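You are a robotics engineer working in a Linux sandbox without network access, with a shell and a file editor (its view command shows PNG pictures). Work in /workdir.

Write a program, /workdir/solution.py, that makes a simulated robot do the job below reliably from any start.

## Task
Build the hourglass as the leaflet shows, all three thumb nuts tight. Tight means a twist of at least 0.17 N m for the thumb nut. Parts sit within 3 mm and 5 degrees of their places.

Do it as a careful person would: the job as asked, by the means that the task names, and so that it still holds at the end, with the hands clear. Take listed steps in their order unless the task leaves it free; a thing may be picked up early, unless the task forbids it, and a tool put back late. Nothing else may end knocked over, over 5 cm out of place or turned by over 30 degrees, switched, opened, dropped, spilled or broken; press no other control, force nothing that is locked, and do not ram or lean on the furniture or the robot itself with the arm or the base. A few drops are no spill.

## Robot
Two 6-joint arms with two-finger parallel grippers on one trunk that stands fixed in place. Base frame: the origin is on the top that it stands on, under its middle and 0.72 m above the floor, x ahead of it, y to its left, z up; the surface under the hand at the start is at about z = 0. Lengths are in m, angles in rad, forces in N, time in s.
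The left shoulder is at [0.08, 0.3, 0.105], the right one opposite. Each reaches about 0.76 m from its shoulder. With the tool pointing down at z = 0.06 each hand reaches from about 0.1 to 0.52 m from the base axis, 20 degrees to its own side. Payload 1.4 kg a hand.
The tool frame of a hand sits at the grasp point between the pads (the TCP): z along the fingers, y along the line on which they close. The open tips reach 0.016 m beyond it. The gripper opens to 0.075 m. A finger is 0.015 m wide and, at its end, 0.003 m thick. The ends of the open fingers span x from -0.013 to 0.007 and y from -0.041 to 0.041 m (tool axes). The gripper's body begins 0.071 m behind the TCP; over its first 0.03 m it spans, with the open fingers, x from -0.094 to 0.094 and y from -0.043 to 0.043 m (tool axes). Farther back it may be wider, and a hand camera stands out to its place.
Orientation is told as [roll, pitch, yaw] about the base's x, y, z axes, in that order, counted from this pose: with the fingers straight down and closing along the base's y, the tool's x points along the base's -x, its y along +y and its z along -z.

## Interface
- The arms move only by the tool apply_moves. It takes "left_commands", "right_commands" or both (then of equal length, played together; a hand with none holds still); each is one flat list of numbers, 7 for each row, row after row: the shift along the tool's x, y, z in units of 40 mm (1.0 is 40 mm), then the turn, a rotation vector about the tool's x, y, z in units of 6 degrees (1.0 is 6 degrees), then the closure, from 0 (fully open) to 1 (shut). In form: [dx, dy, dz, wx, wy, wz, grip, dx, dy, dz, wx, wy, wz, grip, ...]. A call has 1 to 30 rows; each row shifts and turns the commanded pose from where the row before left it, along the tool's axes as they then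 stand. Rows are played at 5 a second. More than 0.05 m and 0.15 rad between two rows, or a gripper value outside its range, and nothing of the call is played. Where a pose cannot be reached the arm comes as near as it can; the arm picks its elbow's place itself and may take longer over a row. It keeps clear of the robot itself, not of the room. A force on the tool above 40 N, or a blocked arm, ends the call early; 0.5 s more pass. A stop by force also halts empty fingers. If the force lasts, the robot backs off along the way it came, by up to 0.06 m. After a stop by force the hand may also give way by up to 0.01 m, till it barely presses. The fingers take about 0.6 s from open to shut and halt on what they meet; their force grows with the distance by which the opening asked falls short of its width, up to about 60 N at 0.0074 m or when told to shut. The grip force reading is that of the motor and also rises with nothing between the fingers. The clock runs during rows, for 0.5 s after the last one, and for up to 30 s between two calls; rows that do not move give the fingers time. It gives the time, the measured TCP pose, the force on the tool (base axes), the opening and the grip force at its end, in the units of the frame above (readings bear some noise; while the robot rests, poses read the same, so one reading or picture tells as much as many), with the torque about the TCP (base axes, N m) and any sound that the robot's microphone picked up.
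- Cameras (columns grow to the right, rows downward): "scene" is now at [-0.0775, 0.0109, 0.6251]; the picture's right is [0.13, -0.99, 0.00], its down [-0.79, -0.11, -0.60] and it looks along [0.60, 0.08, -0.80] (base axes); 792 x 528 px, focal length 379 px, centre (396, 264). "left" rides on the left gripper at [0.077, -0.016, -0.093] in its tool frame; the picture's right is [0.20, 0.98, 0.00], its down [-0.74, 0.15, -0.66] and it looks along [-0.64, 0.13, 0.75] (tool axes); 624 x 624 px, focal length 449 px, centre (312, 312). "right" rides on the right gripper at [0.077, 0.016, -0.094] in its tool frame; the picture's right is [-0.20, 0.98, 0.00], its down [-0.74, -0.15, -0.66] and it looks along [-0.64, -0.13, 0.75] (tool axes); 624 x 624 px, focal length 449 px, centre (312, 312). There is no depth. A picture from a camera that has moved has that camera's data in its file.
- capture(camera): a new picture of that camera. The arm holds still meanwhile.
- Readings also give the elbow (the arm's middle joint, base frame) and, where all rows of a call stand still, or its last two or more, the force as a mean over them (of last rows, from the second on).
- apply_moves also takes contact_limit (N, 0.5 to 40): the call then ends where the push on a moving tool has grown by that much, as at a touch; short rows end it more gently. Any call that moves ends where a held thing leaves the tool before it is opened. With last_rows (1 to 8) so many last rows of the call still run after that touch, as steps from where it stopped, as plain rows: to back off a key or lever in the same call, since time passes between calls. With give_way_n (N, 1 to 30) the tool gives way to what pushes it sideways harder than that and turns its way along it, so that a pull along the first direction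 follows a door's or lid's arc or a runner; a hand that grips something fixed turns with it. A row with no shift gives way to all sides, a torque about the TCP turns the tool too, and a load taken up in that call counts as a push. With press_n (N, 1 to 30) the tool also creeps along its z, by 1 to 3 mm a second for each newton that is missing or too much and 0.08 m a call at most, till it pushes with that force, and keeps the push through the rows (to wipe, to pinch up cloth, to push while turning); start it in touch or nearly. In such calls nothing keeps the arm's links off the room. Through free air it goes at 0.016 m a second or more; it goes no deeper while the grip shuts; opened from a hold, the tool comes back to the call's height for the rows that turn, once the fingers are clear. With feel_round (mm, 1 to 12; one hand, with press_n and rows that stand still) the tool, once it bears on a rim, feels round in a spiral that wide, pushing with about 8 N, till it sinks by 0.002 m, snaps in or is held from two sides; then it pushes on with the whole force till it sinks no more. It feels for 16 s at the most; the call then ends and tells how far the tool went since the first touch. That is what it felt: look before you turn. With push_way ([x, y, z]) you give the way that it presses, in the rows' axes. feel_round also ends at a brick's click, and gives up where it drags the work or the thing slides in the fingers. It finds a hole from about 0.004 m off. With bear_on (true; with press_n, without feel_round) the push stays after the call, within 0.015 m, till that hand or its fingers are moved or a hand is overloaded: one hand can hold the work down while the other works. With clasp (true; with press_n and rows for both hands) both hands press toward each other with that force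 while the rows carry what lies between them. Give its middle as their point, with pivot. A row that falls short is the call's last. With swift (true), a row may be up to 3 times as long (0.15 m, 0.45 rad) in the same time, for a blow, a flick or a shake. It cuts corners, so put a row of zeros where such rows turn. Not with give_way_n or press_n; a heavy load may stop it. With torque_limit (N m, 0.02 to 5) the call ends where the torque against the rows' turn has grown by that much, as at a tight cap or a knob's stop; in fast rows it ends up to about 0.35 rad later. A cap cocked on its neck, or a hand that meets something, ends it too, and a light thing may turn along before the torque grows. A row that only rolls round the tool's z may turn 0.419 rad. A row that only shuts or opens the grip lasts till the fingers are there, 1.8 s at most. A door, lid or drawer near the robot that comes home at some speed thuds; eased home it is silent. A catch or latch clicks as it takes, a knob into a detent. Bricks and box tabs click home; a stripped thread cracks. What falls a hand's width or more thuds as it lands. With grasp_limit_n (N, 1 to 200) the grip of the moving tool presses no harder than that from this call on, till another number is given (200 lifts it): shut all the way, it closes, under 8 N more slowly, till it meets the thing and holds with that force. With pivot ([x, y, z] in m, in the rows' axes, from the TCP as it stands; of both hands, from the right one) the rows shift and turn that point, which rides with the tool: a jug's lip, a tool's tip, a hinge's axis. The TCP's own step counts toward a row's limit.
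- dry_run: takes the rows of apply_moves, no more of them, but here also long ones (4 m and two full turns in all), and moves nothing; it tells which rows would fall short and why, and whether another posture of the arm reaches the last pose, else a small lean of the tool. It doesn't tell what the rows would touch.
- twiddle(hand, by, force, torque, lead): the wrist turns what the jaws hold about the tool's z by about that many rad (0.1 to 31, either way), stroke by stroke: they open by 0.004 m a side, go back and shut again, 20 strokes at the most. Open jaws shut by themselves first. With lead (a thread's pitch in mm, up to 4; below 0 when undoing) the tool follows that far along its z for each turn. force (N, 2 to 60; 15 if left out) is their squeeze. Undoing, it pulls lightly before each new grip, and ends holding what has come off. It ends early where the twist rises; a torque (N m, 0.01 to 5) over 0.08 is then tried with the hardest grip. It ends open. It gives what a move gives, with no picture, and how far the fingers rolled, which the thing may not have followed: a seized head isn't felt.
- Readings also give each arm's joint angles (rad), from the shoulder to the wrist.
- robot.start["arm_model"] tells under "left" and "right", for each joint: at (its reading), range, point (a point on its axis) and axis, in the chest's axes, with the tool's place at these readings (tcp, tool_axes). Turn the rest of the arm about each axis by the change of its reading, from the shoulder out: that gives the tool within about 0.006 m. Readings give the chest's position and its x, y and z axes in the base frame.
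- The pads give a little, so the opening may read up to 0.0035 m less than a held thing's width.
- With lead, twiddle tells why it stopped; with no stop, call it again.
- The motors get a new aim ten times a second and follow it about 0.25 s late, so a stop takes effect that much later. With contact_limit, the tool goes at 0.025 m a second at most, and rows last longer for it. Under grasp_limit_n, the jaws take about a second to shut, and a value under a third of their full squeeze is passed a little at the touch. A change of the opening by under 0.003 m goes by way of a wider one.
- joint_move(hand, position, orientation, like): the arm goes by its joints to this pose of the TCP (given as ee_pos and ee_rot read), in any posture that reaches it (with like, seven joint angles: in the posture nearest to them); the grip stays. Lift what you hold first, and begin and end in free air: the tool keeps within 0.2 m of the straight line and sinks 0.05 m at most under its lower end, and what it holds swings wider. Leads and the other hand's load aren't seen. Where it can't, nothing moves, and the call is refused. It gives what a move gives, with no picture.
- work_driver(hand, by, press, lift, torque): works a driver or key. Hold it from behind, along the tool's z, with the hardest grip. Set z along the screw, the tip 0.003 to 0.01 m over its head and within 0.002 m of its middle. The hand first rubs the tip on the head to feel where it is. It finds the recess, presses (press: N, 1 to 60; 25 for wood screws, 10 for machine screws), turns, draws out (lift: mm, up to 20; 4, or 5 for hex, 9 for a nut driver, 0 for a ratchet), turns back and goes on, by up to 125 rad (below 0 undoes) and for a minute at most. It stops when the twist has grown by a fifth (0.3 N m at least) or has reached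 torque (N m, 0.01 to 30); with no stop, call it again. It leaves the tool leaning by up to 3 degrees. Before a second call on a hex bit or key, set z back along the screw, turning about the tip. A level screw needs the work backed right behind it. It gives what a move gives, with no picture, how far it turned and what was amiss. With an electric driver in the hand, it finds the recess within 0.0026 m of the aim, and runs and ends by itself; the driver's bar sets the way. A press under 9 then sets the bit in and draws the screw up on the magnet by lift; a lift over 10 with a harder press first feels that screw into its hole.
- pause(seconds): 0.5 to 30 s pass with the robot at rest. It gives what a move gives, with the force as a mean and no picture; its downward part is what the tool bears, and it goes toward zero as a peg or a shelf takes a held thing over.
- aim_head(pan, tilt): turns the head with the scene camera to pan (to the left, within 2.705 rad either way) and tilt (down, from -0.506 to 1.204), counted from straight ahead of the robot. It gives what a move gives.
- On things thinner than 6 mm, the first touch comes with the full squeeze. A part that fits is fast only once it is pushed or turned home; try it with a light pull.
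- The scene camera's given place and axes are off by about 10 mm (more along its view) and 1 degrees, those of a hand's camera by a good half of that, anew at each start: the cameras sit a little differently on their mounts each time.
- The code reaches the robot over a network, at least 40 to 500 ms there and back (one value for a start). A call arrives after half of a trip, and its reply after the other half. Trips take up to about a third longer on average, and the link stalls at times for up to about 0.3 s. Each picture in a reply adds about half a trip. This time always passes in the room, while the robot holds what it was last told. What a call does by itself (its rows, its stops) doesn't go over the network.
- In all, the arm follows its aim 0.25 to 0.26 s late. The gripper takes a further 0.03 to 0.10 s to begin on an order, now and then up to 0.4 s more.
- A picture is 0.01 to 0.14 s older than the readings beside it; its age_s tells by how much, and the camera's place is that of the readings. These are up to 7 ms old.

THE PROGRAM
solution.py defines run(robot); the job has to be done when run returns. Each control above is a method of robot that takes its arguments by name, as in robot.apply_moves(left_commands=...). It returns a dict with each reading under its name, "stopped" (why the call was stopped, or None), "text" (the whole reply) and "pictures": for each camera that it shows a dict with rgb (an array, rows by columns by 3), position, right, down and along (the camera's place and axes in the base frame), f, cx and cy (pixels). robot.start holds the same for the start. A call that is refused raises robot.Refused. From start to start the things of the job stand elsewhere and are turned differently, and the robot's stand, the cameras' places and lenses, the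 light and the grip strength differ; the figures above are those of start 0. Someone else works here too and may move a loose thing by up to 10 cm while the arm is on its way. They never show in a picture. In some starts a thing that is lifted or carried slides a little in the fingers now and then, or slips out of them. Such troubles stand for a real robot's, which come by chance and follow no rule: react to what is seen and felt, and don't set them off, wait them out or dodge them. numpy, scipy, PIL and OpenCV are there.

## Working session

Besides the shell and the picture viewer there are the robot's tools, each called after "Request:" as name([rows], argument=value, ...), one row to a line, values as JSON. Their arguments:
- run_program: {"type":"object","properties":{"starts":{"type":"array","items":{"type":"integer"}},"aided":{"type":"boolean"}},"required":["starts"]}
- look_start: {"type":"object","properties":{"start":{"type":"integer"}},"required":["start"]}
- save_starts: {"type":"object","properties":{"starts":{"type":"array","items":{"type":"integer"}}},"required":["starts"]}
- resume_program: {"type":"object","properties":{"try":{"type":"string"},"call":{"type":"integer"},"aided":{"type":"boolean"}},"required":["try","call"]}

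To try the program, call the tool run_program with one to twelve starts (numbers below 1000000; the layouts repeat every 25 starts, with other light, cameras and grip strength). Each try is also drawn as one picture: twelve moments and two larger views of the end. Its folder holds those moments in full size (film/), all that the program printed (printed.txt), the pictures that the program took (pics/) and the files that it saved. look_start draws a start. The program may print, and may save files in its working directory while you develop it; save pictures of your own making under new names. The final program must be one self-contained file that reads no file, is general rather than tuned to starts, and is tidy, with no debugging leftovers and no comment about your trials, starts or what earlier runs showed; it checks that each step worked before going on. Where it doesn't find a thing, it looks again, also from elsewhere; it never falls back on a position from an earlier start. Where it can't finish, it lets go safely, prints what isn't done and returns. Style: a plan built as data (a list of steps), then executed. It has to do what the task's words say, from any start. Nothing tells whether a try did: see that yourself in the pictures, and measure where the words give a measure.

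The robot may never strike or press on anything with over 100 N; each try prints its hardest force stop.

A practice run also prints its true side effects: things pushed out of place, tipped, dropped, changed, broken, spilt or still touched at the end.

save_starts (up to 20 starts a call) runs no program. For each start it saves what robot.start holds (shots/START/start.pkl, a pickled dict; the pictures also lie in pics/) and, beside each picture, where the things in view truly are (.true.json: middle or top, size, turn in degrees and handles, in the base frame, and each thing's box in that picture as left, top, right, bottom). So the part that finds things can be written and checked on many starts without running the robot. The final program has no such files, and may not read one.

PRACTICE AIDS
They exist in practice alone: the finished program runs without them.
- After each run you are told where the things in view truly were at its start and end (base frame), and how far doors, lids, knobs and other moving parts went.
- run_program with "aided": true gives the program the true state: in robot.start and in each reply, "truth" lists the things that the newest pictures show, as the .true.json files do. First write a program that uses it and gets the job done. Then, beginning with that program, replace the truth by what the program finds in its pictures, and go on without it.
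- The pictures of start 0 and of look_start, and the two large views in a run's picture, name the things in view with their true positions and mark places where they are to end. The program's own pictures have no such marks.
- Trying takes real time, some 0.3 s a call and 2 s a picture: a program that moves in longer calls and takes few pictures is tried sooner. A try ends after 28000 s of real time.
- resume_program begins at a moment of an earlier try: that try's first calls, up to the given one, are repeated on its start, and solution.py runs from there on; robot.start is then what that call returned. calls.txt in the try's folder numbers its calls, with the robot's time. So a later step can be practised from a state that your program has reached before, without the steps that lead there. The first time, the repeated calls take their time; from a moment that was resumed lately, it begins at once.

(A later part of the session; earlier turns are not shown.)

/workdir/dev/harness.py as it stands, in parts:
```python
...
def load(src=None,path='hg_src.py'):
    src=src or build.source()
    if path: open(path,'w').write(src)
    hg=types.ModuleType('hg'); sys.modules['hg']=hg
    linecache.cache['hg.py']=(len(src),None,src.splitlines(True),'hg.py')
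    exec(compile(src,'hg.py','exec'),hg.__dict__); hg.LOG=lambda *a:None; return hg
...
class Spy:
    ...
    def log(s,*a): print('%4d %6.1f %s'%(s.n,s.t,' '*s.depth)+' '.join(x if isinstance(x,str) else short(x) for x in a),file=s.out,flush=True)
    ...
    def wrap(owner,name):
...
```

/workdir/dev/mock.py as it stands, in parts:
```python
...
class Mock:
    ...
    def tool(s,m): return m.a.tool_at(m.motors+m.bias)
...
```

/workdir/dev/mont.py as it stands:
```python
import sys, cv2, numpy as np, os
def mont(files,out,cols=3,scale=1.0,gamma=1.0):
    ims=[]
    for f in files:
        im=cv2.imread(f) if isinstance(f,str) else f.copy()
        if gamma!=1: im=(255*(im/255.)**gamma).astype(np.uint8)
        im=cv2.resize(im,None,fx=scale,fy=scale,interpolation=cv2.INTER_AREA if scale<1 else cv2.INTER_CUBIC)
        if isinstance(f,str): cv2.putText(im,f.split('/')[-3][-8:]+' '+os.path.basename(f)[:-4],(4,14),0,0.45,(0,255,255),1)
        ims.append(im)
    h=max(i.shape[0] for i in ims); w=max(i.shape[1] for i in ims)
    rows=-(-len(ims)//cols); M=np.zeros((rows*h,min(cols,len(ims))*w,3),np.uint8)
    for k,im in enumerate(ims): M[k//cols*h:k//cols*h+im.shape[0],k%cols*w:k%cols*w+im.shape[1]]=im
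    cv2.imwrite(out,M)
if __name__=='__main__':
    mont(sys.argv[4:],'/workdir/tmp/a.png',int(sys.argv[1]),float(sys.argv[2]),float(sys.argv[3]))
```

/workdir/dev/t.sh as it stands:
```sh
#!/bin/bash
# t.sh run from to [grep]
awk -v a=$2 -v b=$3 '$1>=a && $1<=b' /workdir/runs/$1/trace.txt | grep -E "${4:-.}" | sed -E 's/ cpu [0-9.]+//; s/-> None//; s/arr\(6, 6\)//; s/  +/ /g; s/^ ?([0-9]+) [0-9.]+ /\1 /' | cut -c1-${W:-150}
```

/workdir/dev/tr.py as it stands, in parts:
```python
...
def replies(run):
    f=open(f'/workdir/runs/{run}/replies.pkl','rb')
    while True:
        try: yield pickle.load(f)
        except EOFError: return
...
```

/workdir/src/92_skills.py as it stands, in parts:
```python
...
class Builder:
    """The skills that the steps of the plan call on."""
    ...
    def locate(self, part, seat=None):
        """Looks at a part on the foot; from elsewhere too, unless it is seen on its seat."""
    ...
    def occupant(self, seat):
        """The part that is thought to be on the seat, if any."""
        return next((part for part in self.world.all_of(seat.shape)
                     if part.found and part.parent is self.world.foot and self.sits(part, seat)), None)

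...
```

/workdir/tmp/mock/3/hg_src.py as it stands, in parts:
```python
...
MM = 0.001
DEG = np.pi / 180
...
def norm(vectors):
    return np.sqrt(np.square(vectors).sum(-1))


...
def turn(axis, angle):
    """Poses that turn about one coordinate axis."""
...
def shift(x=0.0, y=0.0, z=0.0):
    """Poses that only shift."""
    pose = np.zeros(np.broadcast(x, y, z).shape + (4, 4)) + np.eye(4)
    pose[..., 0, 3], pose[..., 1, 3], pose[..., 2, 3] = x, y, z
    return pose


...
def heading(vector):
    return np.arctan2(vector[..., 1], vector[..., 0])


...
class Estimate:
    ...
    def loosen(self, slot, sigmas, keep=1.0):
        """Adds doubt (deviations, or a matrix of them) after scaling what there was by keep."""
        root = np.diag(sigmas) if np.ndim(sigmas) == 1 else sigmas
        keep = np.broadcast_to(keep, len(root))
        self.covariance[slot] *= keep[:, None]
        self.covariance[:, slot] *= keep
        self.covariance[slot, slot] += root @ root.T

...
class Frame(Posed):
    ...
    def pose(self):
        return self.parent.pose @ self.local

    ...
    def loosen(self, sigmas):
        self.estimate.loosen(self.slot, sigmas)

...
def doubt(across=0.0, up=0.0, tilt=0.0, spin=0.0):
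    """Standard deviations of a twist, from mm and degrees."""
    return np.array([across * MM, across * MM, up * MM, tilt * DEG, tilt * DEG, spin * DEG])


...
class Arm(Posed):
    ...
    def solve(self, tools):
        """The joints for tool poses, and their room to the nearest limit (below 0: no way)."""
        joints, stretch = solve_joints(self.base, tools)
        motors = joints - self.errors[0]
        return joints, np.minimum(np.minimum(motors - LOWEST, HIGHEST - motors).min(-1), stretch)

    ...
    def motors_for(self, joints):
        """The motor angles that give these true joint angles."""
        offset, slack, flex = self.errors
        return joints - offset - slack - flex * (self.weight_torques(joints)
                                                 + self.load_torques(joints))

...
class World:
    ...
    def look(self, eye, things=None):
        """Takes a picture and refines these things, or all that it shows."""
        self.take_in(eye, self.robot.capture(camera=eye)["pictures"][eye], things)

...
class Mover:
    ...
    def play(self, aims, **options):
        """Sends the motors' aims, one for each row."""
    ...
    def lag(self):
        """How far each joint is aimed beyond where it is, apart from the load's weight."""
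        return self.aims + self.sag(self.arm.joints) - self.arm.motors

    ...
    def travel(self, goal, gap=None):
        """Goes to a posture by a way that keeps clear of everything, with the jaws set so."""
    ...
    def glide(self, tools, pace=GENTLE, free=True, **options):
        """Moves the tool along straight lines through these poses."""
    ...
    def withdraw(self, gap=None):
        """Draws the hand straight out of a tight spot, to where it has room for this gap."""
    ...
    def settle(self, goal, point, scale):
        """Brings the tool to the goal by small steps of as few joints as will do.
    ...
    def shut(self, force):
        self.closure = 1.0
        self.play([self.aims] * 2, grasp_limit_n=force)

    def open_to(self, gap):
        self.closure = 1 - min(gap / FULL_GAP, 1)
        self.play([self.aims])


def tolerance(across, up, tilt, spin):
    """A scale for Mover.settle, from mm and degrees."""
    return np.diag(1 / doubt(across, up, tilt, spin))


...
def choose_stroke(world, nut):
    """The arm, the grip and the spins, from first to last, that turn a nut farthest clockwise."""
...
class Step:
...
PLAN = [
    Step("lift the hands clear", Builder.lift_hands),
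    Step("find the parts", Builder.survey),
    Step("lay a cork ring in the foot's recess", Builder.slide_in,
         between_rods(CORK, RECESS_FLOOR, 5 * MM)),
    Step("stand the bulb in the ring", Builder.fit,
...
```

```bash
cd /workdir; for s in 27 29 31 39 42 45 47; do echo "--- $s"; W=110 dev/t.sh 015_start$s 0 3000 "=== step|PRINT|choose_pick|TEXT" | awk '/step 8/{p=1} /step 11/{p=0} p' | head -32; done | cut -c1-110 | head -150
```

```text
--- 27
457 === step 8 put a column on rod 1
457 choose_pick World [column,column,column] column False -> <1.9 left [642. 342. 60.] tilt 75> calls 0
556 === step 9 put a column on rod 2
556 choose_pick World [column,column] column False -> <2.2 left [534. 288. 67.] tilt 35> calls 0
600 === step 10 put a column on rod 3
600 choose_pick World [column] column False -> <2.1 left [534. 288. 51.] tilt 60> calls 0
604 PRINT the walnut column was not where it had been seen; trying again
605 === step 10 put a column on rod 3
605 choose_pick World [column] column False -> <2.0 left [603. 325. 65.] tilt 75> calls 0
613 PRINT the walnut column lies otherwise than it seemed; trying again
614 === step 10 put a column on rod 3
614 choose_pick World [column] column False -> <2.0 left [590. 313. 65.] tilt 75> calls 0
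971 TEXT heard: thud
988 PRINT the walnut column has not stayed in its place; trying again
990 === step 10 put a column on rod 3
990 choose_pick World [column] column False -> <2.3 left [509. -37. 67.] tilt 75> calls 0
1010 PRINT the walnut column was not where it had been seen; trying again
1011 === step 10 put a column on rod 3
1011 choose_pick World [column] column False -> <2.0 left [535. 24. 68.] tilt 75> calls 0
1024 PRINT Stopped: the walnut column was not where it had been seen. Not done: put a column on rod 3; put the
--- 29
619 === step 8 put a column on rod 1
619 choose_pick World [column,column,column] column False -> <2.0 left [346. 196. 67.] tilt 35> calls 0
906 PRINT the walnut column has not stayed in its place; trying again
908 === step 8 put a column on rod 1
908 choose_pick World [column,column,column] column False -> <1.9 left [ 83. 778. 87.] tilt 35> calls 0
922 PRINT the walnut column was not where it had been seen; trying again
923 === step 8 put a column on rod 1
923 choose_pick World [column,column,column] column False -> <2.0 left [385. 239. 67.] tilt 35> calls 0
1094 === step 9 put a column on rod 2
1094 choose_pick World [column,column] column False -> <1.4 left [427. 282. 67.] tilt 35> calls 0
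1144 === step 10 put a column on rod 3
1144 choose_pick World [column] column False -> <8.1 left [389. 475. 69.] tilt 35> calls 0
1210 TEXT heard: thud
1230 PRINT the walnut column has not stayed in its place; trying again
1231 === step 10 put a column on rod 3
1231 choose_pick World [column] column False -> <15.0 left [454. 527. 10.] tilt 105> calls 0
1412 PRINT the hand can't go straight on from here; trying again
1416 === step 10 put a column on rod 3
1553 PRINT the hand can't go straight on from here; trying again
1555 === step 10 put a column on rod 3
1568 TEXT heard: thud
1578 PRINT the walnut column was not where it had been seen; trying again
1580 === step 10 put a column on rod 3
1580 choose_pick World [column] column False -> <inf > calls 0
1580 choose_pick World [column] column True -> <inf > calls 0
1580 choose_pick World [column] column False -> <inf > calls 0
1580 choose_pick World [column] column True -> <inf > calls 0
1590 PRINT Stopped: no walnut column can be taken as it lies. Not done: put a column on rod 3; put the marble 
--- 31
395 === step 8 put a column on rod 1
395 choose_pick World [column,column,column] column False -> <1.9 left [546. 330. 67.] tilt 45> calls 0
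448 === step 9 put a column on rod 2
448 choose_pick World [column,column] column False -> <1.7 left [503. 288. 60.] tilt 45> calls 0
571 PRINT the walnut column doesn't sit right; trying again
573 === step 9 put a column on rod 2
573 choose_pick World [column] column False -> <4.2 left [306. 172. 79.] tilt 75> calls 0
580 PRINT the walnut column lies otherwise than it seemed; trying again
582 === step 9 put a column on rod 2
582 choose_pick World [column] column False -> <6.5 left [305. 172. 76.] tilt 75> calls 0
606 PRINT the hand can't go straight on from here; trying again
608 === step 9 put a column on rod 2
736 TEXT heard: thud
752 PRINT the walnut column doesn't sit right; trying again
754 === step 9 put a column on rod 2
754 choose_pick World [column] column False -> <4.3 left [307. 212. 95.] tilt 75> calls 0
776 PRINT Stopped: the walnut column was not where it had been seen. Not done: put a column on rod 2; put a co
--- 39
310 === step 8 put a column on rod 1
310 choose_pick World [column,column,column] column False -> <2.4 left [642. 352. 68.] tilt 45> calls 0
365 === step 9 put a column on rod 2
365 choose_pick World [column,column] column False -> <2.7 left [599. 310. 68.] tilt 35> calls 0
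417 === step 10 put a column on rod 3
417 choose_pick World [column] column False -> <1.5 left [600. 310. 45.] tilt 45> calls 0
429 PRINT the walnut column was not where it had been seen; trying again
431 === step 10 put a column on rod 3
431 choose_pick World [column] column False -> <1.8 left [688. 398. 66.] tilt 60> calls 0
592 PRINT the hand can't go straight on from here; trying again
592 === step 10 put a column on rod 3
707 PRINT the hand can't go straight on from here; trying again
707 === step 10 put a column on rod 3
867 PRINT the hand can't go straight on from here; trying again
869 === step 10 put a column on rod 3
902 TEXT heard: thud
--- 42
818 === step 8 put a column on rod 1
818 choose_pick World [column,column,column] column False -> <1.6 left [525. 263. 68.] tilt 45> calls 0
861 === step 9 put a column on rod 2
861 choose_pick World [column,column] column False -> <1.6 left [562. 311. 67.] tilt 45> calls 0
1117 PRINT the walnut column doesn't go on; trying again
1119 === step 9 put a column on rod 2
1136 === step 10 put a column on rod 3
1136 choose_pick World [column] column False -> <2.2 left [599. 358. 68.] tilt 45> calls 0
--- 45
408 === step 8 put a column on rod 1
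408 choose_pick World [column,column,column] column False -> <1.8 left [586. 390. 67.] tilt 60> calls 0
468 === step 9 put a column on rod 2
468 choose_pick World [column,column] column False -> <1.5 left [549. 342. 80.] tilt 35> calls 0
477 PRINT the walnut column was not where it had been seen; trying again
479 === step 9 put a column on rod 2
479 choose_pick World [column,column] column False -> <1.6 left [513. 294. 67.] tilt 35> calls 0
537 === step 10 put a column on rod 3
537 choose_pick World [column] column False -> <2.1 left [550. 341. 67.] tilt 35> calls 0
893 PRINT the walnut column doesn't go on; trying again
896 === step 10 put a column on rod 3
1239 PRINT the walnut column doesn't go on; trying again
1241 === step 10 put a column on rod 3
1304 PRINT the walnut column has not stayed in its place; trying again
1306 === step 10 put a column on rod 3
1306 choose_pick World [column] column False -> <6.3 left [407. 83. 8.] tilt 75> calls 0
1409 PRINT the hand can't go straight on from here; trying again
1413 === step 10 put a column on rod 3
1831 PRINT Stopped: the walnut column doesn't go on. Not done: put a column on rod 3; put the marble top on; s
--- 47
421 === step 8 put a column on rod 1
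421 choose_pick World [column,column,column] column False -> <2.1 right [240. -66. 65.] tilt 45> calls 0
523 === step 9 put a column on rod 2
523 choose_pick World [column,column] column False -> <2.5 right [ 258. -186. 66.] tilt 45> calls 0
610 TEXT right hand would fall short: row 23, 24, 25, 26, 27, 28 (row 23: the arm would meet the robot's body;
610 PRINT the right arm can't go the way that was planned; trying again
614 === step 9 put a column on rod 2
708 PRINT the hand can't go straight on from here; trying again
708 === step 9 put a column on rod 2
859 PRINT the hand can't go straight on from here; trying again
861 === step 9 put a column on rod 2
952 PRINT the hand can't go straight on from here; trying again
954 === step 9 put a column on rod 2
954 PRINT Stopped: there is no place to set the walnut column down. Not done: put a column on rod 2; put a col
```

```bash
cd /workdir; W=170 dev/t.sh 015_start27 614 760 "take|dip|is_on|bring|enter|shut|look|release" | head -70
```

```text
614 take left column Grip <1.4 >
617 look left plan(20,-34,0) colu(14,-22,-2)
620 look left plan(19,-35,0) colu(14,-22,-2)
623 look left colu(14,-22,-2)
625 shut 15 calls 1 gap 15.2
628 look left plan(19,-35,0) colu(14,-22,-1)
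628 bring left column
631 look left colu(4,-17,-2)
633 look scene foot(7,-17,-1) top(4,-6,0) leaf(5,-20,0) bulb(6,-18,-0) colu(7,-16,-0) coll(7,-16,-1) nut(7,-12,0) nut(4,-11,0) coll(5,-18,-1) nut(3,-16,0) held?(4,-17,-2)
635 enter left column 5.76
636 look left colu(3,-18,-3)
644 look left colu(3,-18,-3)
652 look left colu(3,-18,-3 t2/2)
658 look left colu(2,-19,-4 t3/3)
666 look left colu(3,-19,-3 t4/4)
667 dip [0. 0.] 0.006 0.003028 [ 0. 0.017 0.011 -0.001 -0.01 -0.001]
668 dip [0. 0.] 0.01 0.003166 [ 0. 0.02 0.014 -0.005 -0.008 0.001]
669 dip [0. 0.] 0.013 0.003095 [-0. 0.021 0.019 -0.003 0.007 0.004]
671 look left colu(3,-18,-3 t4/4)
684 look left colu(2,-20,-3 t2/2)
694 look left colu(3,-19,-4)
705 look left colu(3,-20,-4 t2/2)
714 look left colu(3,-19,-4)
715 dip [0.001 0. ] 0.006 0.004193 [ 0.001 0.008 0.018 0.002 -0.007 -0.009]
716 dip [0.001 0. ] 0.01 0.004708 [ 0.001 0.024 -0.007 0.033 0.023 -0.024]
717 dip [0.001 0. ] 0.013 0.005093 [ 0.001 0.016 0.019 0.011 0.023 -0.016]
719 look left colu(1,-19,-5 t4/3)
731 look left colu(2,-19,-5 t2/2)
739 look left colu(2,-20,-4 t2/2)
747 look left colu(2,-20,-5)
749 look left colu(2,-20,-5)
750 dip [-0.001 0. ] 0.006 0.005147 [-0.001 0.003 0.033 -0.029 0.015 0.028]
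751 dip [-0.001 0. ] 0.01 0.005217 [-0.001 0.013 0.03 -0.023 0.014 0.021]
752 dip [-0.001 0. ] 0.013 0.005245 [ 0.002 0.017 0.032 -0.025 0.017 0.023]
754 look left colu(2,-20,-5)
```

```bash
cd /workdir; ls runs/015_start27/ov | awk '$1>"0480" && $1<"0670"' | tr '\n' ' '; python3 dev/mont.py 3 0.62 1 runs/015_start27/ov/0636.jpg runs/015_start27/ov/0631.jpg runs/015_start27/ov/0633.jpg runs/015_start45/ov/0502.jpg $(ls runs/015_start45/ov/05[56]*.jpg | tail -1) $(ls runs/015_start39/ov/04[67]*.jpg | head -1); W=170 dev/t.sh 015_start27 457 600 "dip|is_on|choose|enter" | head -20
```

```text
0480.jpg 0488.jpg 0496.jpg 0504.jpg 0512.jpg 0515.jpg 0523.jpg 0531.jpg 0539.jpg 0547.jpg 0550.jpg 0556.jpg 0560.jpg 0564.jpg 0567.jpg 0572.jpg 0575.jpg 0578.jpg 0582.jpg 0585.jpg 0587.jpg 0590.jpg 0592.jpg 0600.jpg 0604.jpg 0608.jpg 0611.jpg 0617.jpg 0620.jpg 0623.jpg 0628.jpg 0631.jpg 0633.jpg 0636.jpg 0644.jpg 0652.jpg 0658.jpg 0666.jpg 457 choose_pick World [column,column,column] column False -> <1.9 left [642. 342. 60.] tilt 75> calls 0
479 enter left column 4.887
513 dip [0. 0.] 0.006 0.0008328 [ 0.005 0.021 0.02 -0.012 0.006 0.012]
548 dip [0.001 0. ] 0.006 0.002279 [ 0.003 0.015 0.014 -0.014 0.014 0.006]
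549 dip [0.001 0. ] 0.01 0.006385 [ 0.003 0.015 0.014 -0.012 0.013 0.007]
550 is_on [ 3.405 -1.421 135.039] 5.961
556 choose_pick World [column,column] column False -> <2.2 left [534. 288. 67.] tilt 35> calls 0
577 enter left column 5.061
591 dip [0. 0.] 0.006 0.009859 [ 0.01 0.015 0.015 -0.016 0.009 -0.008]
592 is_on [ 0.43 -0.341 131.448] 9.552
600 choose_pick World [column] column False -> <2.1 left [534. 288. 51.] tilt 60> calls 0
```

View /workdir/tmp/a.png

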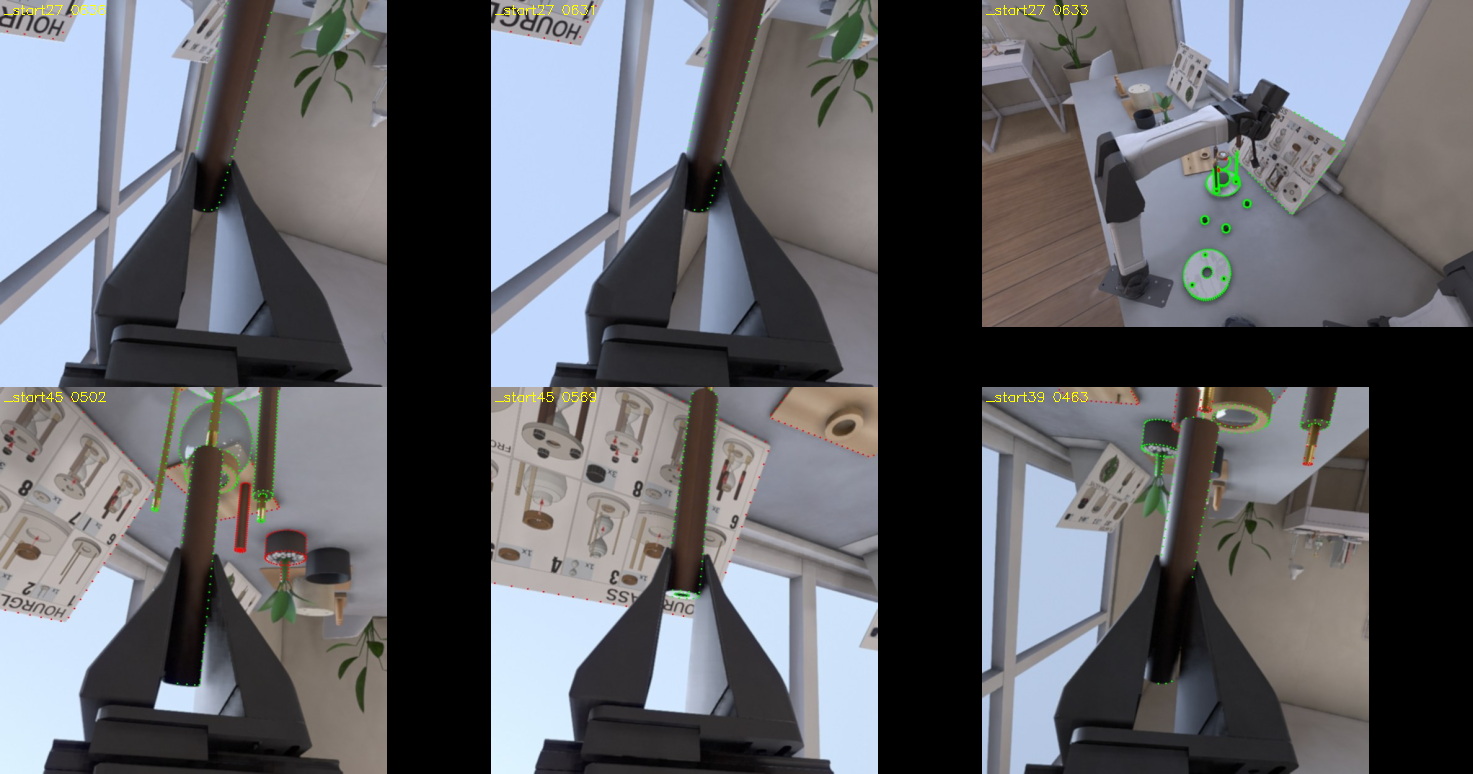

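```bash
cd /workdir; W=190 dev/t.sh 015_start39 900 1600 "=== step|PRINT|choose_stroke|stroke|TEXT|STOPPED|dip|is_on" | grep -v "dip\|is_on" | sed -E 's/\[[^]]*\]/[..]/1' | awk '/step 12/{p=1} p' | cut -c1-150 | head -90
```

```text
954 === step 12 screw a thumb nut onto rod 1
994 choose_stroke World nut -> [..] calls 0
1005 stroke 0.1791 129.8 False [..] [-0.06 0.12 0.06] [-0.1 -0.9 -1.6] 0.024
1014 stroke 0.1788 129.8 False [..] [-0.05 0.07 0.03] [ 0.9 -0.4 -0.7] 0.0245
1022 stroke 0.1785 129.7 False [..] [-0.03 0.14 0.03] [-0.3 0.2 0.3] 0.0236
1030 stroke 0.1782 130.1 False [..] [-0.03 0.12 0.06] [-0.3 0.1 -1.3] 0.0239
1038 stroke 0.1778 129.7 False [..] [0. 0.12 0.04] [-0.1 -0.9 -0.5] 0.0237
1046 stroke 0.1775 129.9 False [..] [0.01 0.12 0.08] [-0.8 -0.2 0.3] 0.0233
1054 stroke 0.1771 130 False [..] [-0.03 0.13 0.05] [-1.1 0.3 0.7] 0.0244
1064 stroke 0.1768 130.4 False [..] [-0.04 0.12 0.04] [-0.7 -0.2 0. ] 0.0236
1074 stroke 0.1764 129.2 False [..] [0.02 0.13 0.04] [-1.1 -1.1 0.3] 0.0241
1083 stroke 0.176 129.8 False [..] [-0.02 0.05 0.05] [-0.8 0.4 0.9] 0.0239
1091 stroke 0.1757 129.7 False [..] [-0.02 0.2 0.06] [0. 0.1 0.5] 0.0237
1099 stroke 0.1753 129.7 False [..] [0. 0.12 0.05] [-1.3 0.5 0.2] 0.0241
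1108 stroke 0.175 130.1 False [..] [-0.07 0.21 0.06] [-0.9 -0.6 0.2] 0.0237
1117 stroke 0.1746 129.9 False [..] [-0.06 0.14 0.06] [-0.3 0. -0.1] 0.0243
1127 stroke 0.1743 130 False [..] [-0.01 0.11 0.04] [-1.2 -0.1 -1.8] 0.024
1136 stroke 0.1739 129.5 False [..] [-0.03 0.2 0.07] [-0.7 0. 0.1] 0.0238
1140 === step 13 screw a thumb nut onto rod 2
1173 choose_stroke World nut -> [..] calls 0
1184 stroke 0.1796 119.5 False [..] [-0.15 0.15 0.06] [ 0.9 -0.6 -2.7] 0.0236
1192 stroke 0.1796 120 False [..] [-0.03 0.08 0.05] [ 0.3 0.1 -1.3] 0.024
1200 stroke 0.1794 120 False [..] [-0.07 0.08 0.06] [-0.6 -0.6 -0.4] 0.0241
1208 stroke 0.1788 120 False [..] [-0.1 0.12 0.09] [-0.1 -0.5 -1.1] 0.0236
1217 stroke 0.1784 120.6 False [..] [-0.03 0.03 0.07] [-0.5 -0.4 -1.2] 0.0237
1225 stroke 0.1781 119.8 False [..] [-0.07 0.1 0.04] [-0.4 -1.5 -0.9] 0.0242
1233 stroke 0.1777 120 False [..] [-0.05 0.11 0.08] [-0.9 -0.5 -0.3] 0.0237
1242 stroke 0.1773 119.4 False [..] [-0.03 0.09 0.09] [ 0. 0.2 -0.6] 0.0235
1250 stroke 0.177 119.5 False [..] [-0.01 0.08 0.05] [-0.3 -1.1 -1.2] 0.024
1258 stroke 0.1769 119.3 False [..] [-0.05 0.16 0.04] [ 0.7 -1.6 -1.6] 0.0236
1266 stroke 0.1765 120.2 False [..] [0.06 0.03 0.05] [-0.3 -0.5 -0.4] 0.0235
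1274 stroke 0.1761 120 False [..] [-0.06 0.08 0.07] [-0.7 -0.4 -1.2] 0.024
1282 stroke 0.1758 119.4 False [..] [-0.02 0.14 0.06] [ 0.2 -0.8 -1.3] 0.0238
1291 stroke 0.1755 119.1 False [..] [-0.05 -0.01 0.06] [ 0.1 -1.2 -1.1] 0.0234
1300 stroke 0.1752 120.4 False [..] [-0.05 0.11 0.02] [-1.3 -0.3 -1.4] 0.0239
1309 stroke 0.1749 119.7 False [..] [0.01 0.12 0.04] [ 0. -1.2 -1. ] 0.0241
1319 stroke 0.1745 119.2 False [..] [-0.11 0.11 0.04] [-0.4 0.1 0.5] 0.0233
1327 stroke 0.1741 119.5 False [..] [-0.01 0.01 0.09] [-0.9 -0.2 -0.7] 0.024
1335 STOPPED apply_moves stopped in row 12 (left hand): the torque grew by the amount asked; the commanded pose is now the measured one
1336 stroke 0.1739 52.25 True [..] [ 0. -0.07 -0.31] [ 0.1 1.2 -2.2] 0.0235
1340 === step 14 screw a thumb nut onto rod 3
1383 choose_stroke World nut -> [..] calls 0
1396 stroke 0.1796 118.5 False [..] [-0.07 0.06 0.07] [-0.5 0.2 1.1] 0.0239
1404 stroke 0.1792 119.7 False [..] [0. 0.08 0.03] [-0.8 -0.2 -1.3] 0.0244
1412 stroke 0.1789 119.9 False [..] [-0.09 0.15 0.06] [ 0.1 -1.3 -1. ] 0.0232
1420 stroke 0.1786 120.2 False [..] [-0.02 0.06 0.07] [-0.8 -1.9 -0.5] 0.0243
1428 stroke 0.1782 119.6 False [..] [0. 0.14 0.04] [-0.1 -1. -0.4] 0.0242
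1436 stroke 0.1779 119.5 False [..] [-0.04 0.16 0.01] [-0.1 -0.3 -1.1] 0.024
1445 stroke 0.1776 120.1 False [..] [-0.05 0.07 0.05] [ 0.8 0.4 -1.8] 0.0242
1453 stroke 0.1773 119.9 False [..] [0.01 0.11 0.04] [ 0.3 -0.3 -2.1] 0.0239
1461 stroke 0.1769 120 False [..] [-0.03 0.17 0.07] [ 0.8 0.1 -2.2] 0.0236
1469 stroke 0.1766 120.1 False [..] [0. 0.1 0.01] [-0.8 -1. -1.7] 0.0241
1477 stroke 0.1762 120.3 False [..] [-0.01 0.12 0.06] [ 0.1 -1. -2.7] 0.0239
1487 stroke 0.176 119 False [..] [-0.01 0.17 0.04] [ 0.7 -0.6 -1.8] 0.0236
1495 stroke 0.1757 120.4 False [..] [-0.03 0.07 0.06] [ 0.1 -0.1 -1.6] 0.0241
1503 stroke 0.1753 119.8 False [..] [-0.05 0.16 0.04] [ 0.3 -1.1 -0.3] 0.0242
1513 stroke 0.175 119.2 False [..] [-0.07 0.11 0.04] [ 0.7 -0.7 -2. ] 0.0235
1522 stroke 0.1746 120.3 False [..] [-0.05 0.06 0.04] [-0.2 -1.5 -2.8] 0.0238
1530 stroke 0.1743 119.8 False [..] [-0.06 0.08 0.06] [ 1. -0.2 -2.2] 0.0241
1539 stroke 0.1739 119.8 False [..] [0.03 0.1 0.14] [ 0.1 -1.4 -1.1] 0.0235
1543 === step 15 tighten the thumb nut on rod 1
1544 choose_stroke World nut -> [..] calls 0
1563 stroke 0.1737 139.5 False [..] [ 0.22 -0.32 0.17] [-3.7 -1.6 -4.1] 0.0237
1578 stroke 0.1737 0 False [..] [ 0.15 -0.01 0.01] [ 2.3 6.9 11.6] 0
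1579 PRINT the fingers did not close on the thumb nut; trying again
1581 === step 15 tighten the thumb nut on rod 1
1593 PRINT the thumb nut doesn't sit right; trying again
1594 === step 15 tighten the thumb nut on rod 1
```

```bash
cd /workdir; cat dev/tr.py; python3 - <<'E'
import pickle,numpy as np
np.set_printoptions(precision=3,suppress=True,linewidth=200)
f=open('runs/015_start39/replies.pkl','rb')
while 1:
    try: n,name,kw,r=pickle.load(f)
    except EOFError: break
    if 1543<=n<=1581 and name!='dry_run':
        T=r.get('truth',[])
        ft=[t for t in T if 'foot' in t['name']]
        rows=len(kw.get('left_commands',[]))//7
        print(n,name[:7],rows,{k:v for k,v in kw.items() if 'commands' not in k and k!='camera'},np.array(r['left_ee_pos'])*1000,np.array(r['left_wrist_force']),np.array(r['left_ft_torque']),r['left_finger_gap'],[(t['centre'][:2],t['yaw'] if 'yaw' in t else t.get('turn')) for t in ft], r['stopped'])
E
W=200 dev/t.sh 015_start39 1543 1581 "look|settle|glide" | cut -c1-170
```

```text
"""truth of things by name over calls: python3 dev/tr.py run name from to"""
import sys,pickle
def replies(run):
    f=open(f'/workdir/runs/{run}/replies.pkl','rb')
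    while True:
        try: yield pickle.load(f)
        except EOFError: return
if __name__=='__main__':
    last=None
    for n,name,kw,r in replies(sys.argv[1]):
        if int(sys.argv[3])<=n<=int(sys.argv[4]):
            s=[(t['name'][-4:],t['centre'],t['yaw'],t['tilt']) for t in r.get('truth',[]) if any(k in t['name'] for k in sys.argv[2].split(','))]
            if s!=last: print(n,name,*s)
            last=s
1543 look left top(-8,7,0) leaf nut(-7,8,1) nut(-8,6,1) nut(-6,7,1)
1544 look left top(-8,7,0) leaf nut(-7,8,1) nut(-8,6,1) nut(-6,7,1)
1548 glide arr(11, 4, 4) 0.042 calls 2
1549 look left top(-8,7,0) nut(-7,8,0)
1550 glide P[350. 307.9 193.6] 0.007 calls 1
1550 settle P[350. 307.9 193.6] [0.352 0.312 0.182] -> True calls 0
1563 glide arr(28, 4, 4) 0.004 calls 12
1568 glide arr(11, 4, 4) 0.042 calls 4
1569 look left !nut(11,10,0)
1570 glide P[350. 307.9 193.6] 0.007 calls 1
1577 settle P[350. 307.9 193.6] [0.352 0.312 0.182] -> False calls 7Traceback (most recent call last):
  File "<stdin>", line 11, in <module>
KeyError: 'left_ee_pos'
```

```bash
cd /workdir; python3 - <<'E'
import pickle,numpy as np
np.set_printoptions(precision=3,suppress=True,linewidth=200)
f=open('runs/015_start39/replies.pkl','rb')
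while 1:
    try: n,name,kw,r=pickle.load(f)
    except EOFError: break
    if 1549<=n<=1572 and 'left_ee_pos' in r:
        T=r.get('truth',[])
        ft=[t for t in T if 'nut' in t['name']]
        rows=len(kw.get('left_commands',[]))//7
        print(n,name[:7],rows,{k:v for k,v in kw.items() if 'commands' not in k and k!='camera'},np.array(r['left_ee_pos'])*1000,np.array(r['left_wrist_force']),np.array(r['left_ft_torque']),r['left_finger_gap'],[(t['centre'][:2],t['yaw']) for t in ft], r['stopped'])
E
```

```text
1550 apply_m 3 {} [356.7 296.  194.7] [-0.1  0.7  0.8] [ 0.    0.03 -0.02] 0.0404 [([0.281, 0.263], -138.0), ([0.359, 0.303], -154.0), ([0.285, 0.351], -106.0), ([0.359, 0.304], 159.0), ([0.281, 0.262], 39.0), ([0.284, 0.351], -86.0)] None
1551 apply_m 2 {'grasp_limit_n': 45} [356.6 296.4 194.1] [-1.8 -1.6  5.6] [ 0.01 -0.11  0.03] 0.0236 [([0.281, 0.263], -138.0), ([0.359, 0.303], -154.0), ([0.285, 0.351], -106.0), ([0.359, 0.304], 159.0), ([0.281, 0.262], 39.0), ([0.284, 0.351], -86.0)] None
1553 apply_m 28 {'torque_limit': 0.26} [355.3 297.4 196.2] [ 0.1 -1.   0.4] [ 0.09 -0.19  0.07] 0.0236 [([0.281, 0.263], -138.0), ([0.359, 0.303], -154.0), ([0.285, 0.351], -106.0), ([0.359, 0.304], 140.0), ([0.281, 0.262], 39.0), ([0.284, 0.351], -86.0)] None
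1555 apply_m 28 {'torque_limit': 0.26} [354.9 299.6 197.9] [0.  0.  1.6] [-0.01 -0.25  0.06] 0.0236 [([0.281, 0.263], -138.0), ([0.359, 0.303], -154.0), ([0.285, 0.351], -106.0), ([0.359, 0.304], 116.0), ([0.281, 0.262], 39.0), ([0.284, 0.351], -86.0)] None
1557 apply_m 28 {'torque_limit': 0.26} [354.7 303.2 199.3] [-0.1 -1.8  2.1] [-0.04  0.04  0.12] 0.0236 [([0.281, 0.263], -138.0), ([0.359, 0.303], -154.0), ([0.285, 0.351], -106.0), ([0.359, 0.304], 88.0), ([0.281, 0.262], 39.0), ([0.284, 0.351], -86.0)] None
1559 apply_m 28 {'torque_limit': 0.26} [355.9 306.2 199.4] [-2.   0.1 -0.9] [-0.13  0.08  0.21] 0.0236 [([0.281, 0.263], -138.0), ([0.359, 0.303], -154.0), ([0.285, 0.351], -106.0), ([0.359, 0.304], 62.0), ([0.281, 0.262], 39.0), ([0.284, 0.351], -86.0)] None
1561 apply_m 28 {'torque_limit': 0.26} [356.1 307.4 198.6] [-2.  -2.8 -1. ] [ 0.29 -0.16  0.39] 0.0237 [([0.276, 0.266], -141.0), ([0.357, 0.302], -157.0), ([0.285, 0.354], -109.0), ([0.357, 0.303], 39.0), ([0.277, 0.266], 36.0), ([0.285, 0.354], -89.0)] None
1563 apply_m 28 {'torque_limit': 0.26} [348.8 307.7 197.4] [-3.7 -1.6 -4.1] [ 0.22 -0.32  0.17] 0.0237 [([0.256, 0.293], -160.0), ([0.344, 0.301], -176.0), ([0.292, 0.373], -127.0), ([0.347, 0.302], 20.0), ([0.259, 0.292], 18.0), ([0.294, 0.373], -107.0)] None
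1564 apply_m 1 {} [350.8 307.3 198.5] [-3.2 -0.7 -1.5] [ 0.07  0.   -0.03] 0.04 [([0.253, 0.293], -160.0), ([0.341, 0.302], -176.0), ([0.289, 0.373], -127.0), ([0.341, 0.302], 20.0), ([0.253, 0.292], 18.0), ([0.288, 0.373], -107.0)] None
1566 apply_m 16 {} [357.  301.  203.4] [-1.5 -0.1 -0.1] [ 0.   -0.05  0.01] 0.0399 [([0.253, 0.293], -160.0), ([0.341, 0.302], -176.0), ([0.289, 0.373], -127.0), ([0.341, 0.302], 20.0), ([0.253, 0.292], 18.0), ([0.288, 0.373], -107.0)] None
1568 apply_m 16 {} [360.6 300.8 203. ] [-1.6  2.  -1. ] [ 0.01 -0.01 -0.05] 0.0399 [([0.253, 0.293], -160.0), ([0.341, 0.302], -176.0), ([0.289, 0.373], -127.0), ([0.341, 0.302], 20.0), ([0.253, 0.292], 18.0), ([0.288, 0.373], -107.0)] None
1570 apply_m 3 {} [361.5 301.4 200.6] [0.8 1.  4.1] [ 0.04  0.07 -0.02] 0.0399 [([0.253, 0.293], -160.0), ([0.341, 0.302], -176.0), ([0.289, 0.373], -127.0), ([0.341, 0.302], 20.0), ([0.253, 0.292], 18.0), ([0.288, 0.373], -107.0)] None
1571 apply_m 2 {} [361.3 300.9 200.6] [2.  1.6 5.1] [ 0.11  0.09 -0.07] 0.0399 [([0.253, 0.293], -160.0), ([0.341, 0.302], -176.0), ([0.289, 0.373], -127.0), ([0.341, 0.302], 20.0), ([0.253, 0.292], 18.0), ([0.288, 0.373], -107.0)] None
1572 apply_m 2 {} [360.8 300.4 200.6] [2.8 3.5 6.5] [ 0.13  0.08 -0.06] 0.04 [([0.253, 0.293], -160.0), ([0.341, 0.302], -176.0), ([0.289, 0.373], -127.0), ([0.341, 0.302], 20.0), ([0.253, 0.292], 18.0), ([0.288, 0.373], -107.0)] None
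```

```bash
cd /workdir; cat solution.py; ls runs/015_start39/ck | tail -8; cat > solution.py <<'E'
import sys; sys.path.insert(0,'/workdir/dev')
import harness, numpy as np
def run(robot):
    hg=harness.load(); DEG=hg.DEG; MM=hg.MM
    def tighten(self,seat):
        world=self.world; nut=self.occupant(seat); spy=world.robot
        arm,grip,spins=hg.choose_stroke(world,nut); mover=self.movers[arm.side]
        def tools(s,lift=0.0):
            place=(world.foot.pose@seat.pose)[:2,3]
            return hg.shift(*place,max(nut.pose[2,3],hg.NUT_LEVEL)+lift)@hg.turn(hg.Z,s)@grip.tool
        def spin(): return spins[0]-(hg.wrap(spins[0]-hg.heading(arm.pose[:3,1])+np.pi/2-2)+2)
        def truth():
            T=[t for t in spy.truth if t['name']=='thumb nut']; t=min(T,key=lambda t:np.linalg.norm(np.array(t['centre'])-nut.middle))
            top=[t for t in spy.truth if 'marble top' in t['name']]
            return t['yaw'],(top[0]['yaw'] if top else 0),t['centre']
        def note(tag):
            r=mover.reading; tq=np.array(r[arm.side+'_ft_torque']); y,f,c=truth()
            spy.log('X',tag,'hand %.1f nut %.0f top %.0f'%(np.degrees(spin()-spins[0]),y,f),'tz %.3f vert %.2f roll %.3f'%(-tq@arm.pose[:3,2],tq[2],mover.lag()[5]*10),np.array(r[arm.side+'_wrist_force']),mover.lag()*hg.STIFFNESS)
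        def hold(at,force=45):
            mover.glide(tools(np.linspace(spin(),at,8)[1:],4*MM),hg.FAST)
            nut.loosen(hg.doubt(.1,.4,.2)); world.foot.loosen(hg.doubt(.5,0,0,.5))
            world.look(arm.side,[world.foot,world.top,nut])
            mover.glide(tools(at),hg.SLOW); mover.settle(tools(at),nut.middle,hg.tolerance(1.2,1.2,4,8)); mover.shut(force); note('held')
        def step(to,rows=2,**k):
            p,_=arm.solve(tools(np.linspace(spin(),to,rows+1)[1:],-.3*MM))
            return p
        def turn_rows(a,b,rows,**k):
            ps,_=arm.solve(tools(np.linspace(a,b,rows+1),-.3*MM)); aims=[]
            for p,q in zip(ps,ps[1:]):
                mover.ways=np.where(abs(q-p)>1e-4,np.sign(q-p).astype(int),mover.ways)
                aims.append(arm.motors_for(q)+mover.lags[mover.ways,range(6)])
            mover.play(aims,**k)
        postures,spare=arm.solve(tools(spins,30*MM))
        mover.travel(postures[(spare+0.1*spins).argmax()],grip.opening)
        spy.log('X range',np.degrees(spins[0]-spins[-1]),'tilt',np.degrees(np.arctan2(grip.tool[0,2],-grip.tool[2,2])))
        hold(spins[0]); f0=truth()[1]; at=spins[0]
        for i in range(26):
            if at-6*DEG<spins[-1]: break
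            turn_rows(at,at-6*DEG,3); at-=6*DEG; note('fwd')
            if abs(truth()[1]-f0)>=2: break
        mover.open_to(grip.opening); at=spins[-1]; hold(at)
        for i in range(13):
            turn_rows(at,at+6*DEG,3); at+=6*DEG; note('back')
        mover.open_to(grip.opening)
        for limit in (.06,.10,.10,.14,.14,.18,.18,.22):
            at=spins[0]-15*DEG; hold(at)
            try: turn_rows(at,at-56*DEG,28,torque_limit=limit); note('nostop %.2f'%limit)
            except hg.Stopped as s: note('stop %.2f'%limit)
            mover.open_to(grip.opening)
            if abs(truth()[1]-f0)>=8: break
        mover.withdraw(); world.foot.loosen(hg.doubt(3,0,0,3)); self.locate(world.top)
    hg.Builder.tighten=tighten; hg.TRIES=1
    hg.PLAN[15:]=[hg.Step(s.title,tighten,s.seat) for s in hg.PLAN[15:]]
    harness.run(robot,hg)
E
echo /workdir/runs/015_start39/ck/1543_15.pkl > dev/resume.txt
```

```text
import sys, os
sys.path.insert(0, '/workdir/dev')
import harness
def run(robot):
    hg = harness.load(); hg.TRIES = 5
    harness.run(robot, hg)
0954_12.pkl
1140_13.pkl
1340_14.pkl
1543_15.pkl
1581_15.pkl
1594_15.pkl
1652_15.pkl
1696_15.pkl
```

Request:
resume_program(try="015_start39", call=1543, aided=true)

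```text
start 39: the program ran to its end; ended at 2784 s after 206 calls; force stops 0; side effects: none; picture: runs/016_start39/film.png
truly, at the start (base frame, m): marble foot middle [0.308, 0.306, 0.092], turned -92.0 degrees; glass bulb middle [0.477, 0.511, 0.076], turned 115.0 degrees; cork ring middle [0.488, 0.192, 0.006], turned 23.0 degrees; cork ring middle [0.584, 0.133, 0.006], turned -45.0 degrees; marble top middle [0.367, 0.046, 0.006], turned -42.0 degrees; brass collar middle [0.221, -0.049, 0.013], turned 31.0 degrees; walnut column middle [0.697, 0.376, 0.067], turned -137.0 degrees; brass collar middle [0.281, -0.024, 0.013], turned 33.0 degrees; walnut column middle [0.653, 0.335, 0.067], turned -137.0 degrees; brass collar middle [0.119, 0.025, 0.013], turned -88.0 degrees; walnut column middle [0.609, 0.294, 0.067], turned -137.0 degrees; thumb nut middle [0.222, 0.055, 0.009], turned -51.0 degrees; thumb nut middle [0.449, 0.146, 0.009], turned 37.0 degrees; thumb nut middle [0.275, 0.097, 0.009], turned -72.0 degrees; parts board middle [0.68, 0.306, 0.012], turned -137.0 degrees; leaflet middle [0.632, -0.024, 0.133], turned -135.0 degrees
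truly, at the end (base frame, m): marble foot middle [0.307, 0.308, 0.092], turned -94.0 degrees; glass bulb middle [0.308, 0.307, 0.09], turned 132.0 degrees; cork ring middle [0.308, 0.307, 0.161], turned 26.0 degrees; marble top middle [0.307, 0.307, 0.167], turned 26.0 degrees; brass collar middle [0.279, 0.266, 0.031], turned 108.0 degrees; walnut column middle [0.363, 0.252, 0.008], turned -41.0 degrees; brass collar middle [0.285, 0.353, 0.031], turned 10.0 degrees; walnut column middle [0.452, 0.194, 0.008], turned 140.0 degrees; brass collar middle [0.358, 0.304, 0.031], turned -51.0 degrees; walnut column middle [0.285, 0.353, 0.102], turned -121.0 degrees; thumb nut middle [0.441, 0.217, 0.009], turned -150.0 degrees; thumb nut middle [0.312, 0.283, 0.182], turned 37.0 degrees; thumb nut middle [0.253, 0.295, 0.182], turned -19.0 degrees
Stopped: the left arm was stopped: stopped in row 3 (left hand): the held thing left the tool; the commanded pose is now the measured one. Not done: tighten the
step 16 calls 1749 t 2784 cpu 14 retries 0
```

```bash
cd /workdir; W=200 dev/t.sh 016_start39 1543 1560 | head -20; tail -3 runs/016_start39/calls.txt | cut -c1-200; for n in 100 400 900 1000 1543; do grep -E "^ *$n[ :]" runs/016_start39/calls.txt | cut -c1-150;  grep -E "^ *$n[ :]" runs/015_start39/calls.txt | cut -c1-150; done
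```

```text
1543 === step 15 tighten the thumb nut on rod 1
1543 tighten nut
1543 choose_stroke World nut -> [left,Grip,arr(29,)] calls 0
1543 withdraw 0.0404 calls 0
1545 travel [-0.001 -0.234 1.69 1.121 -0.118 -0.183] 0.04 calls 2
1545 X range 140 tilt 33
1547 glide arr(7, 4, 4) 0.042 calls 2
1548 look left top(-8,8,0) !nut(43,25,1)
1550 glide P[350.1 308.2 193.8] 0.007 calls 2
1553 settle P[350.1 308.2 193.8] [0.352 0.313 0.183] -> True calls 3
1554 shut 45 calls 1 gap 5.1
1554 X held hand 1.8 nut 35 top 26 tz -0.052 vert -0.03 roll 1.074 [-0.5 0.8 -0.4] [-3.638 0.732 -0.84 -0.62 -0.052 1.074]
1556 X fwd hand 0.4 nut 35 top 26 tz -0.072 vert 0.05 roll 1.335 [ 1.4 -3.4 3.1] [-1.542 -1.25 1.697 -0.645 -0.042 1.335]
1558 X fwd hand -5.6 nut 35 top 26 tz 0.021 vert 0.15 roll 1.341 [ 2.1 -4.3 3.5] [-1.542 -0.885 1.206 -0.562 -0.039 1.341]
1560 X fwd hand -11.4 nut 35 top 26 tz -0.016 vert 0.11 roll 1.363 [ 2.3 -3.7 1.6] [-1.543 -0.89 1.172 -0.567 0.028 1.363]
1747 2777.9 s apply_moves
1748 2778.2 s dry_run
1749 2783.7 s apply_moves
100 202.2 s capture
100 204.4 s capture
400 619.7 s apply_moves
400 624.5 s apply_moves
900 1248.3 s dry_run
900 1252.4 s dry_run
1000 1390.2 s capture
1000 1394.0 s capture
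1543 2493.5 s capture
1543 2463.9 s capture
```

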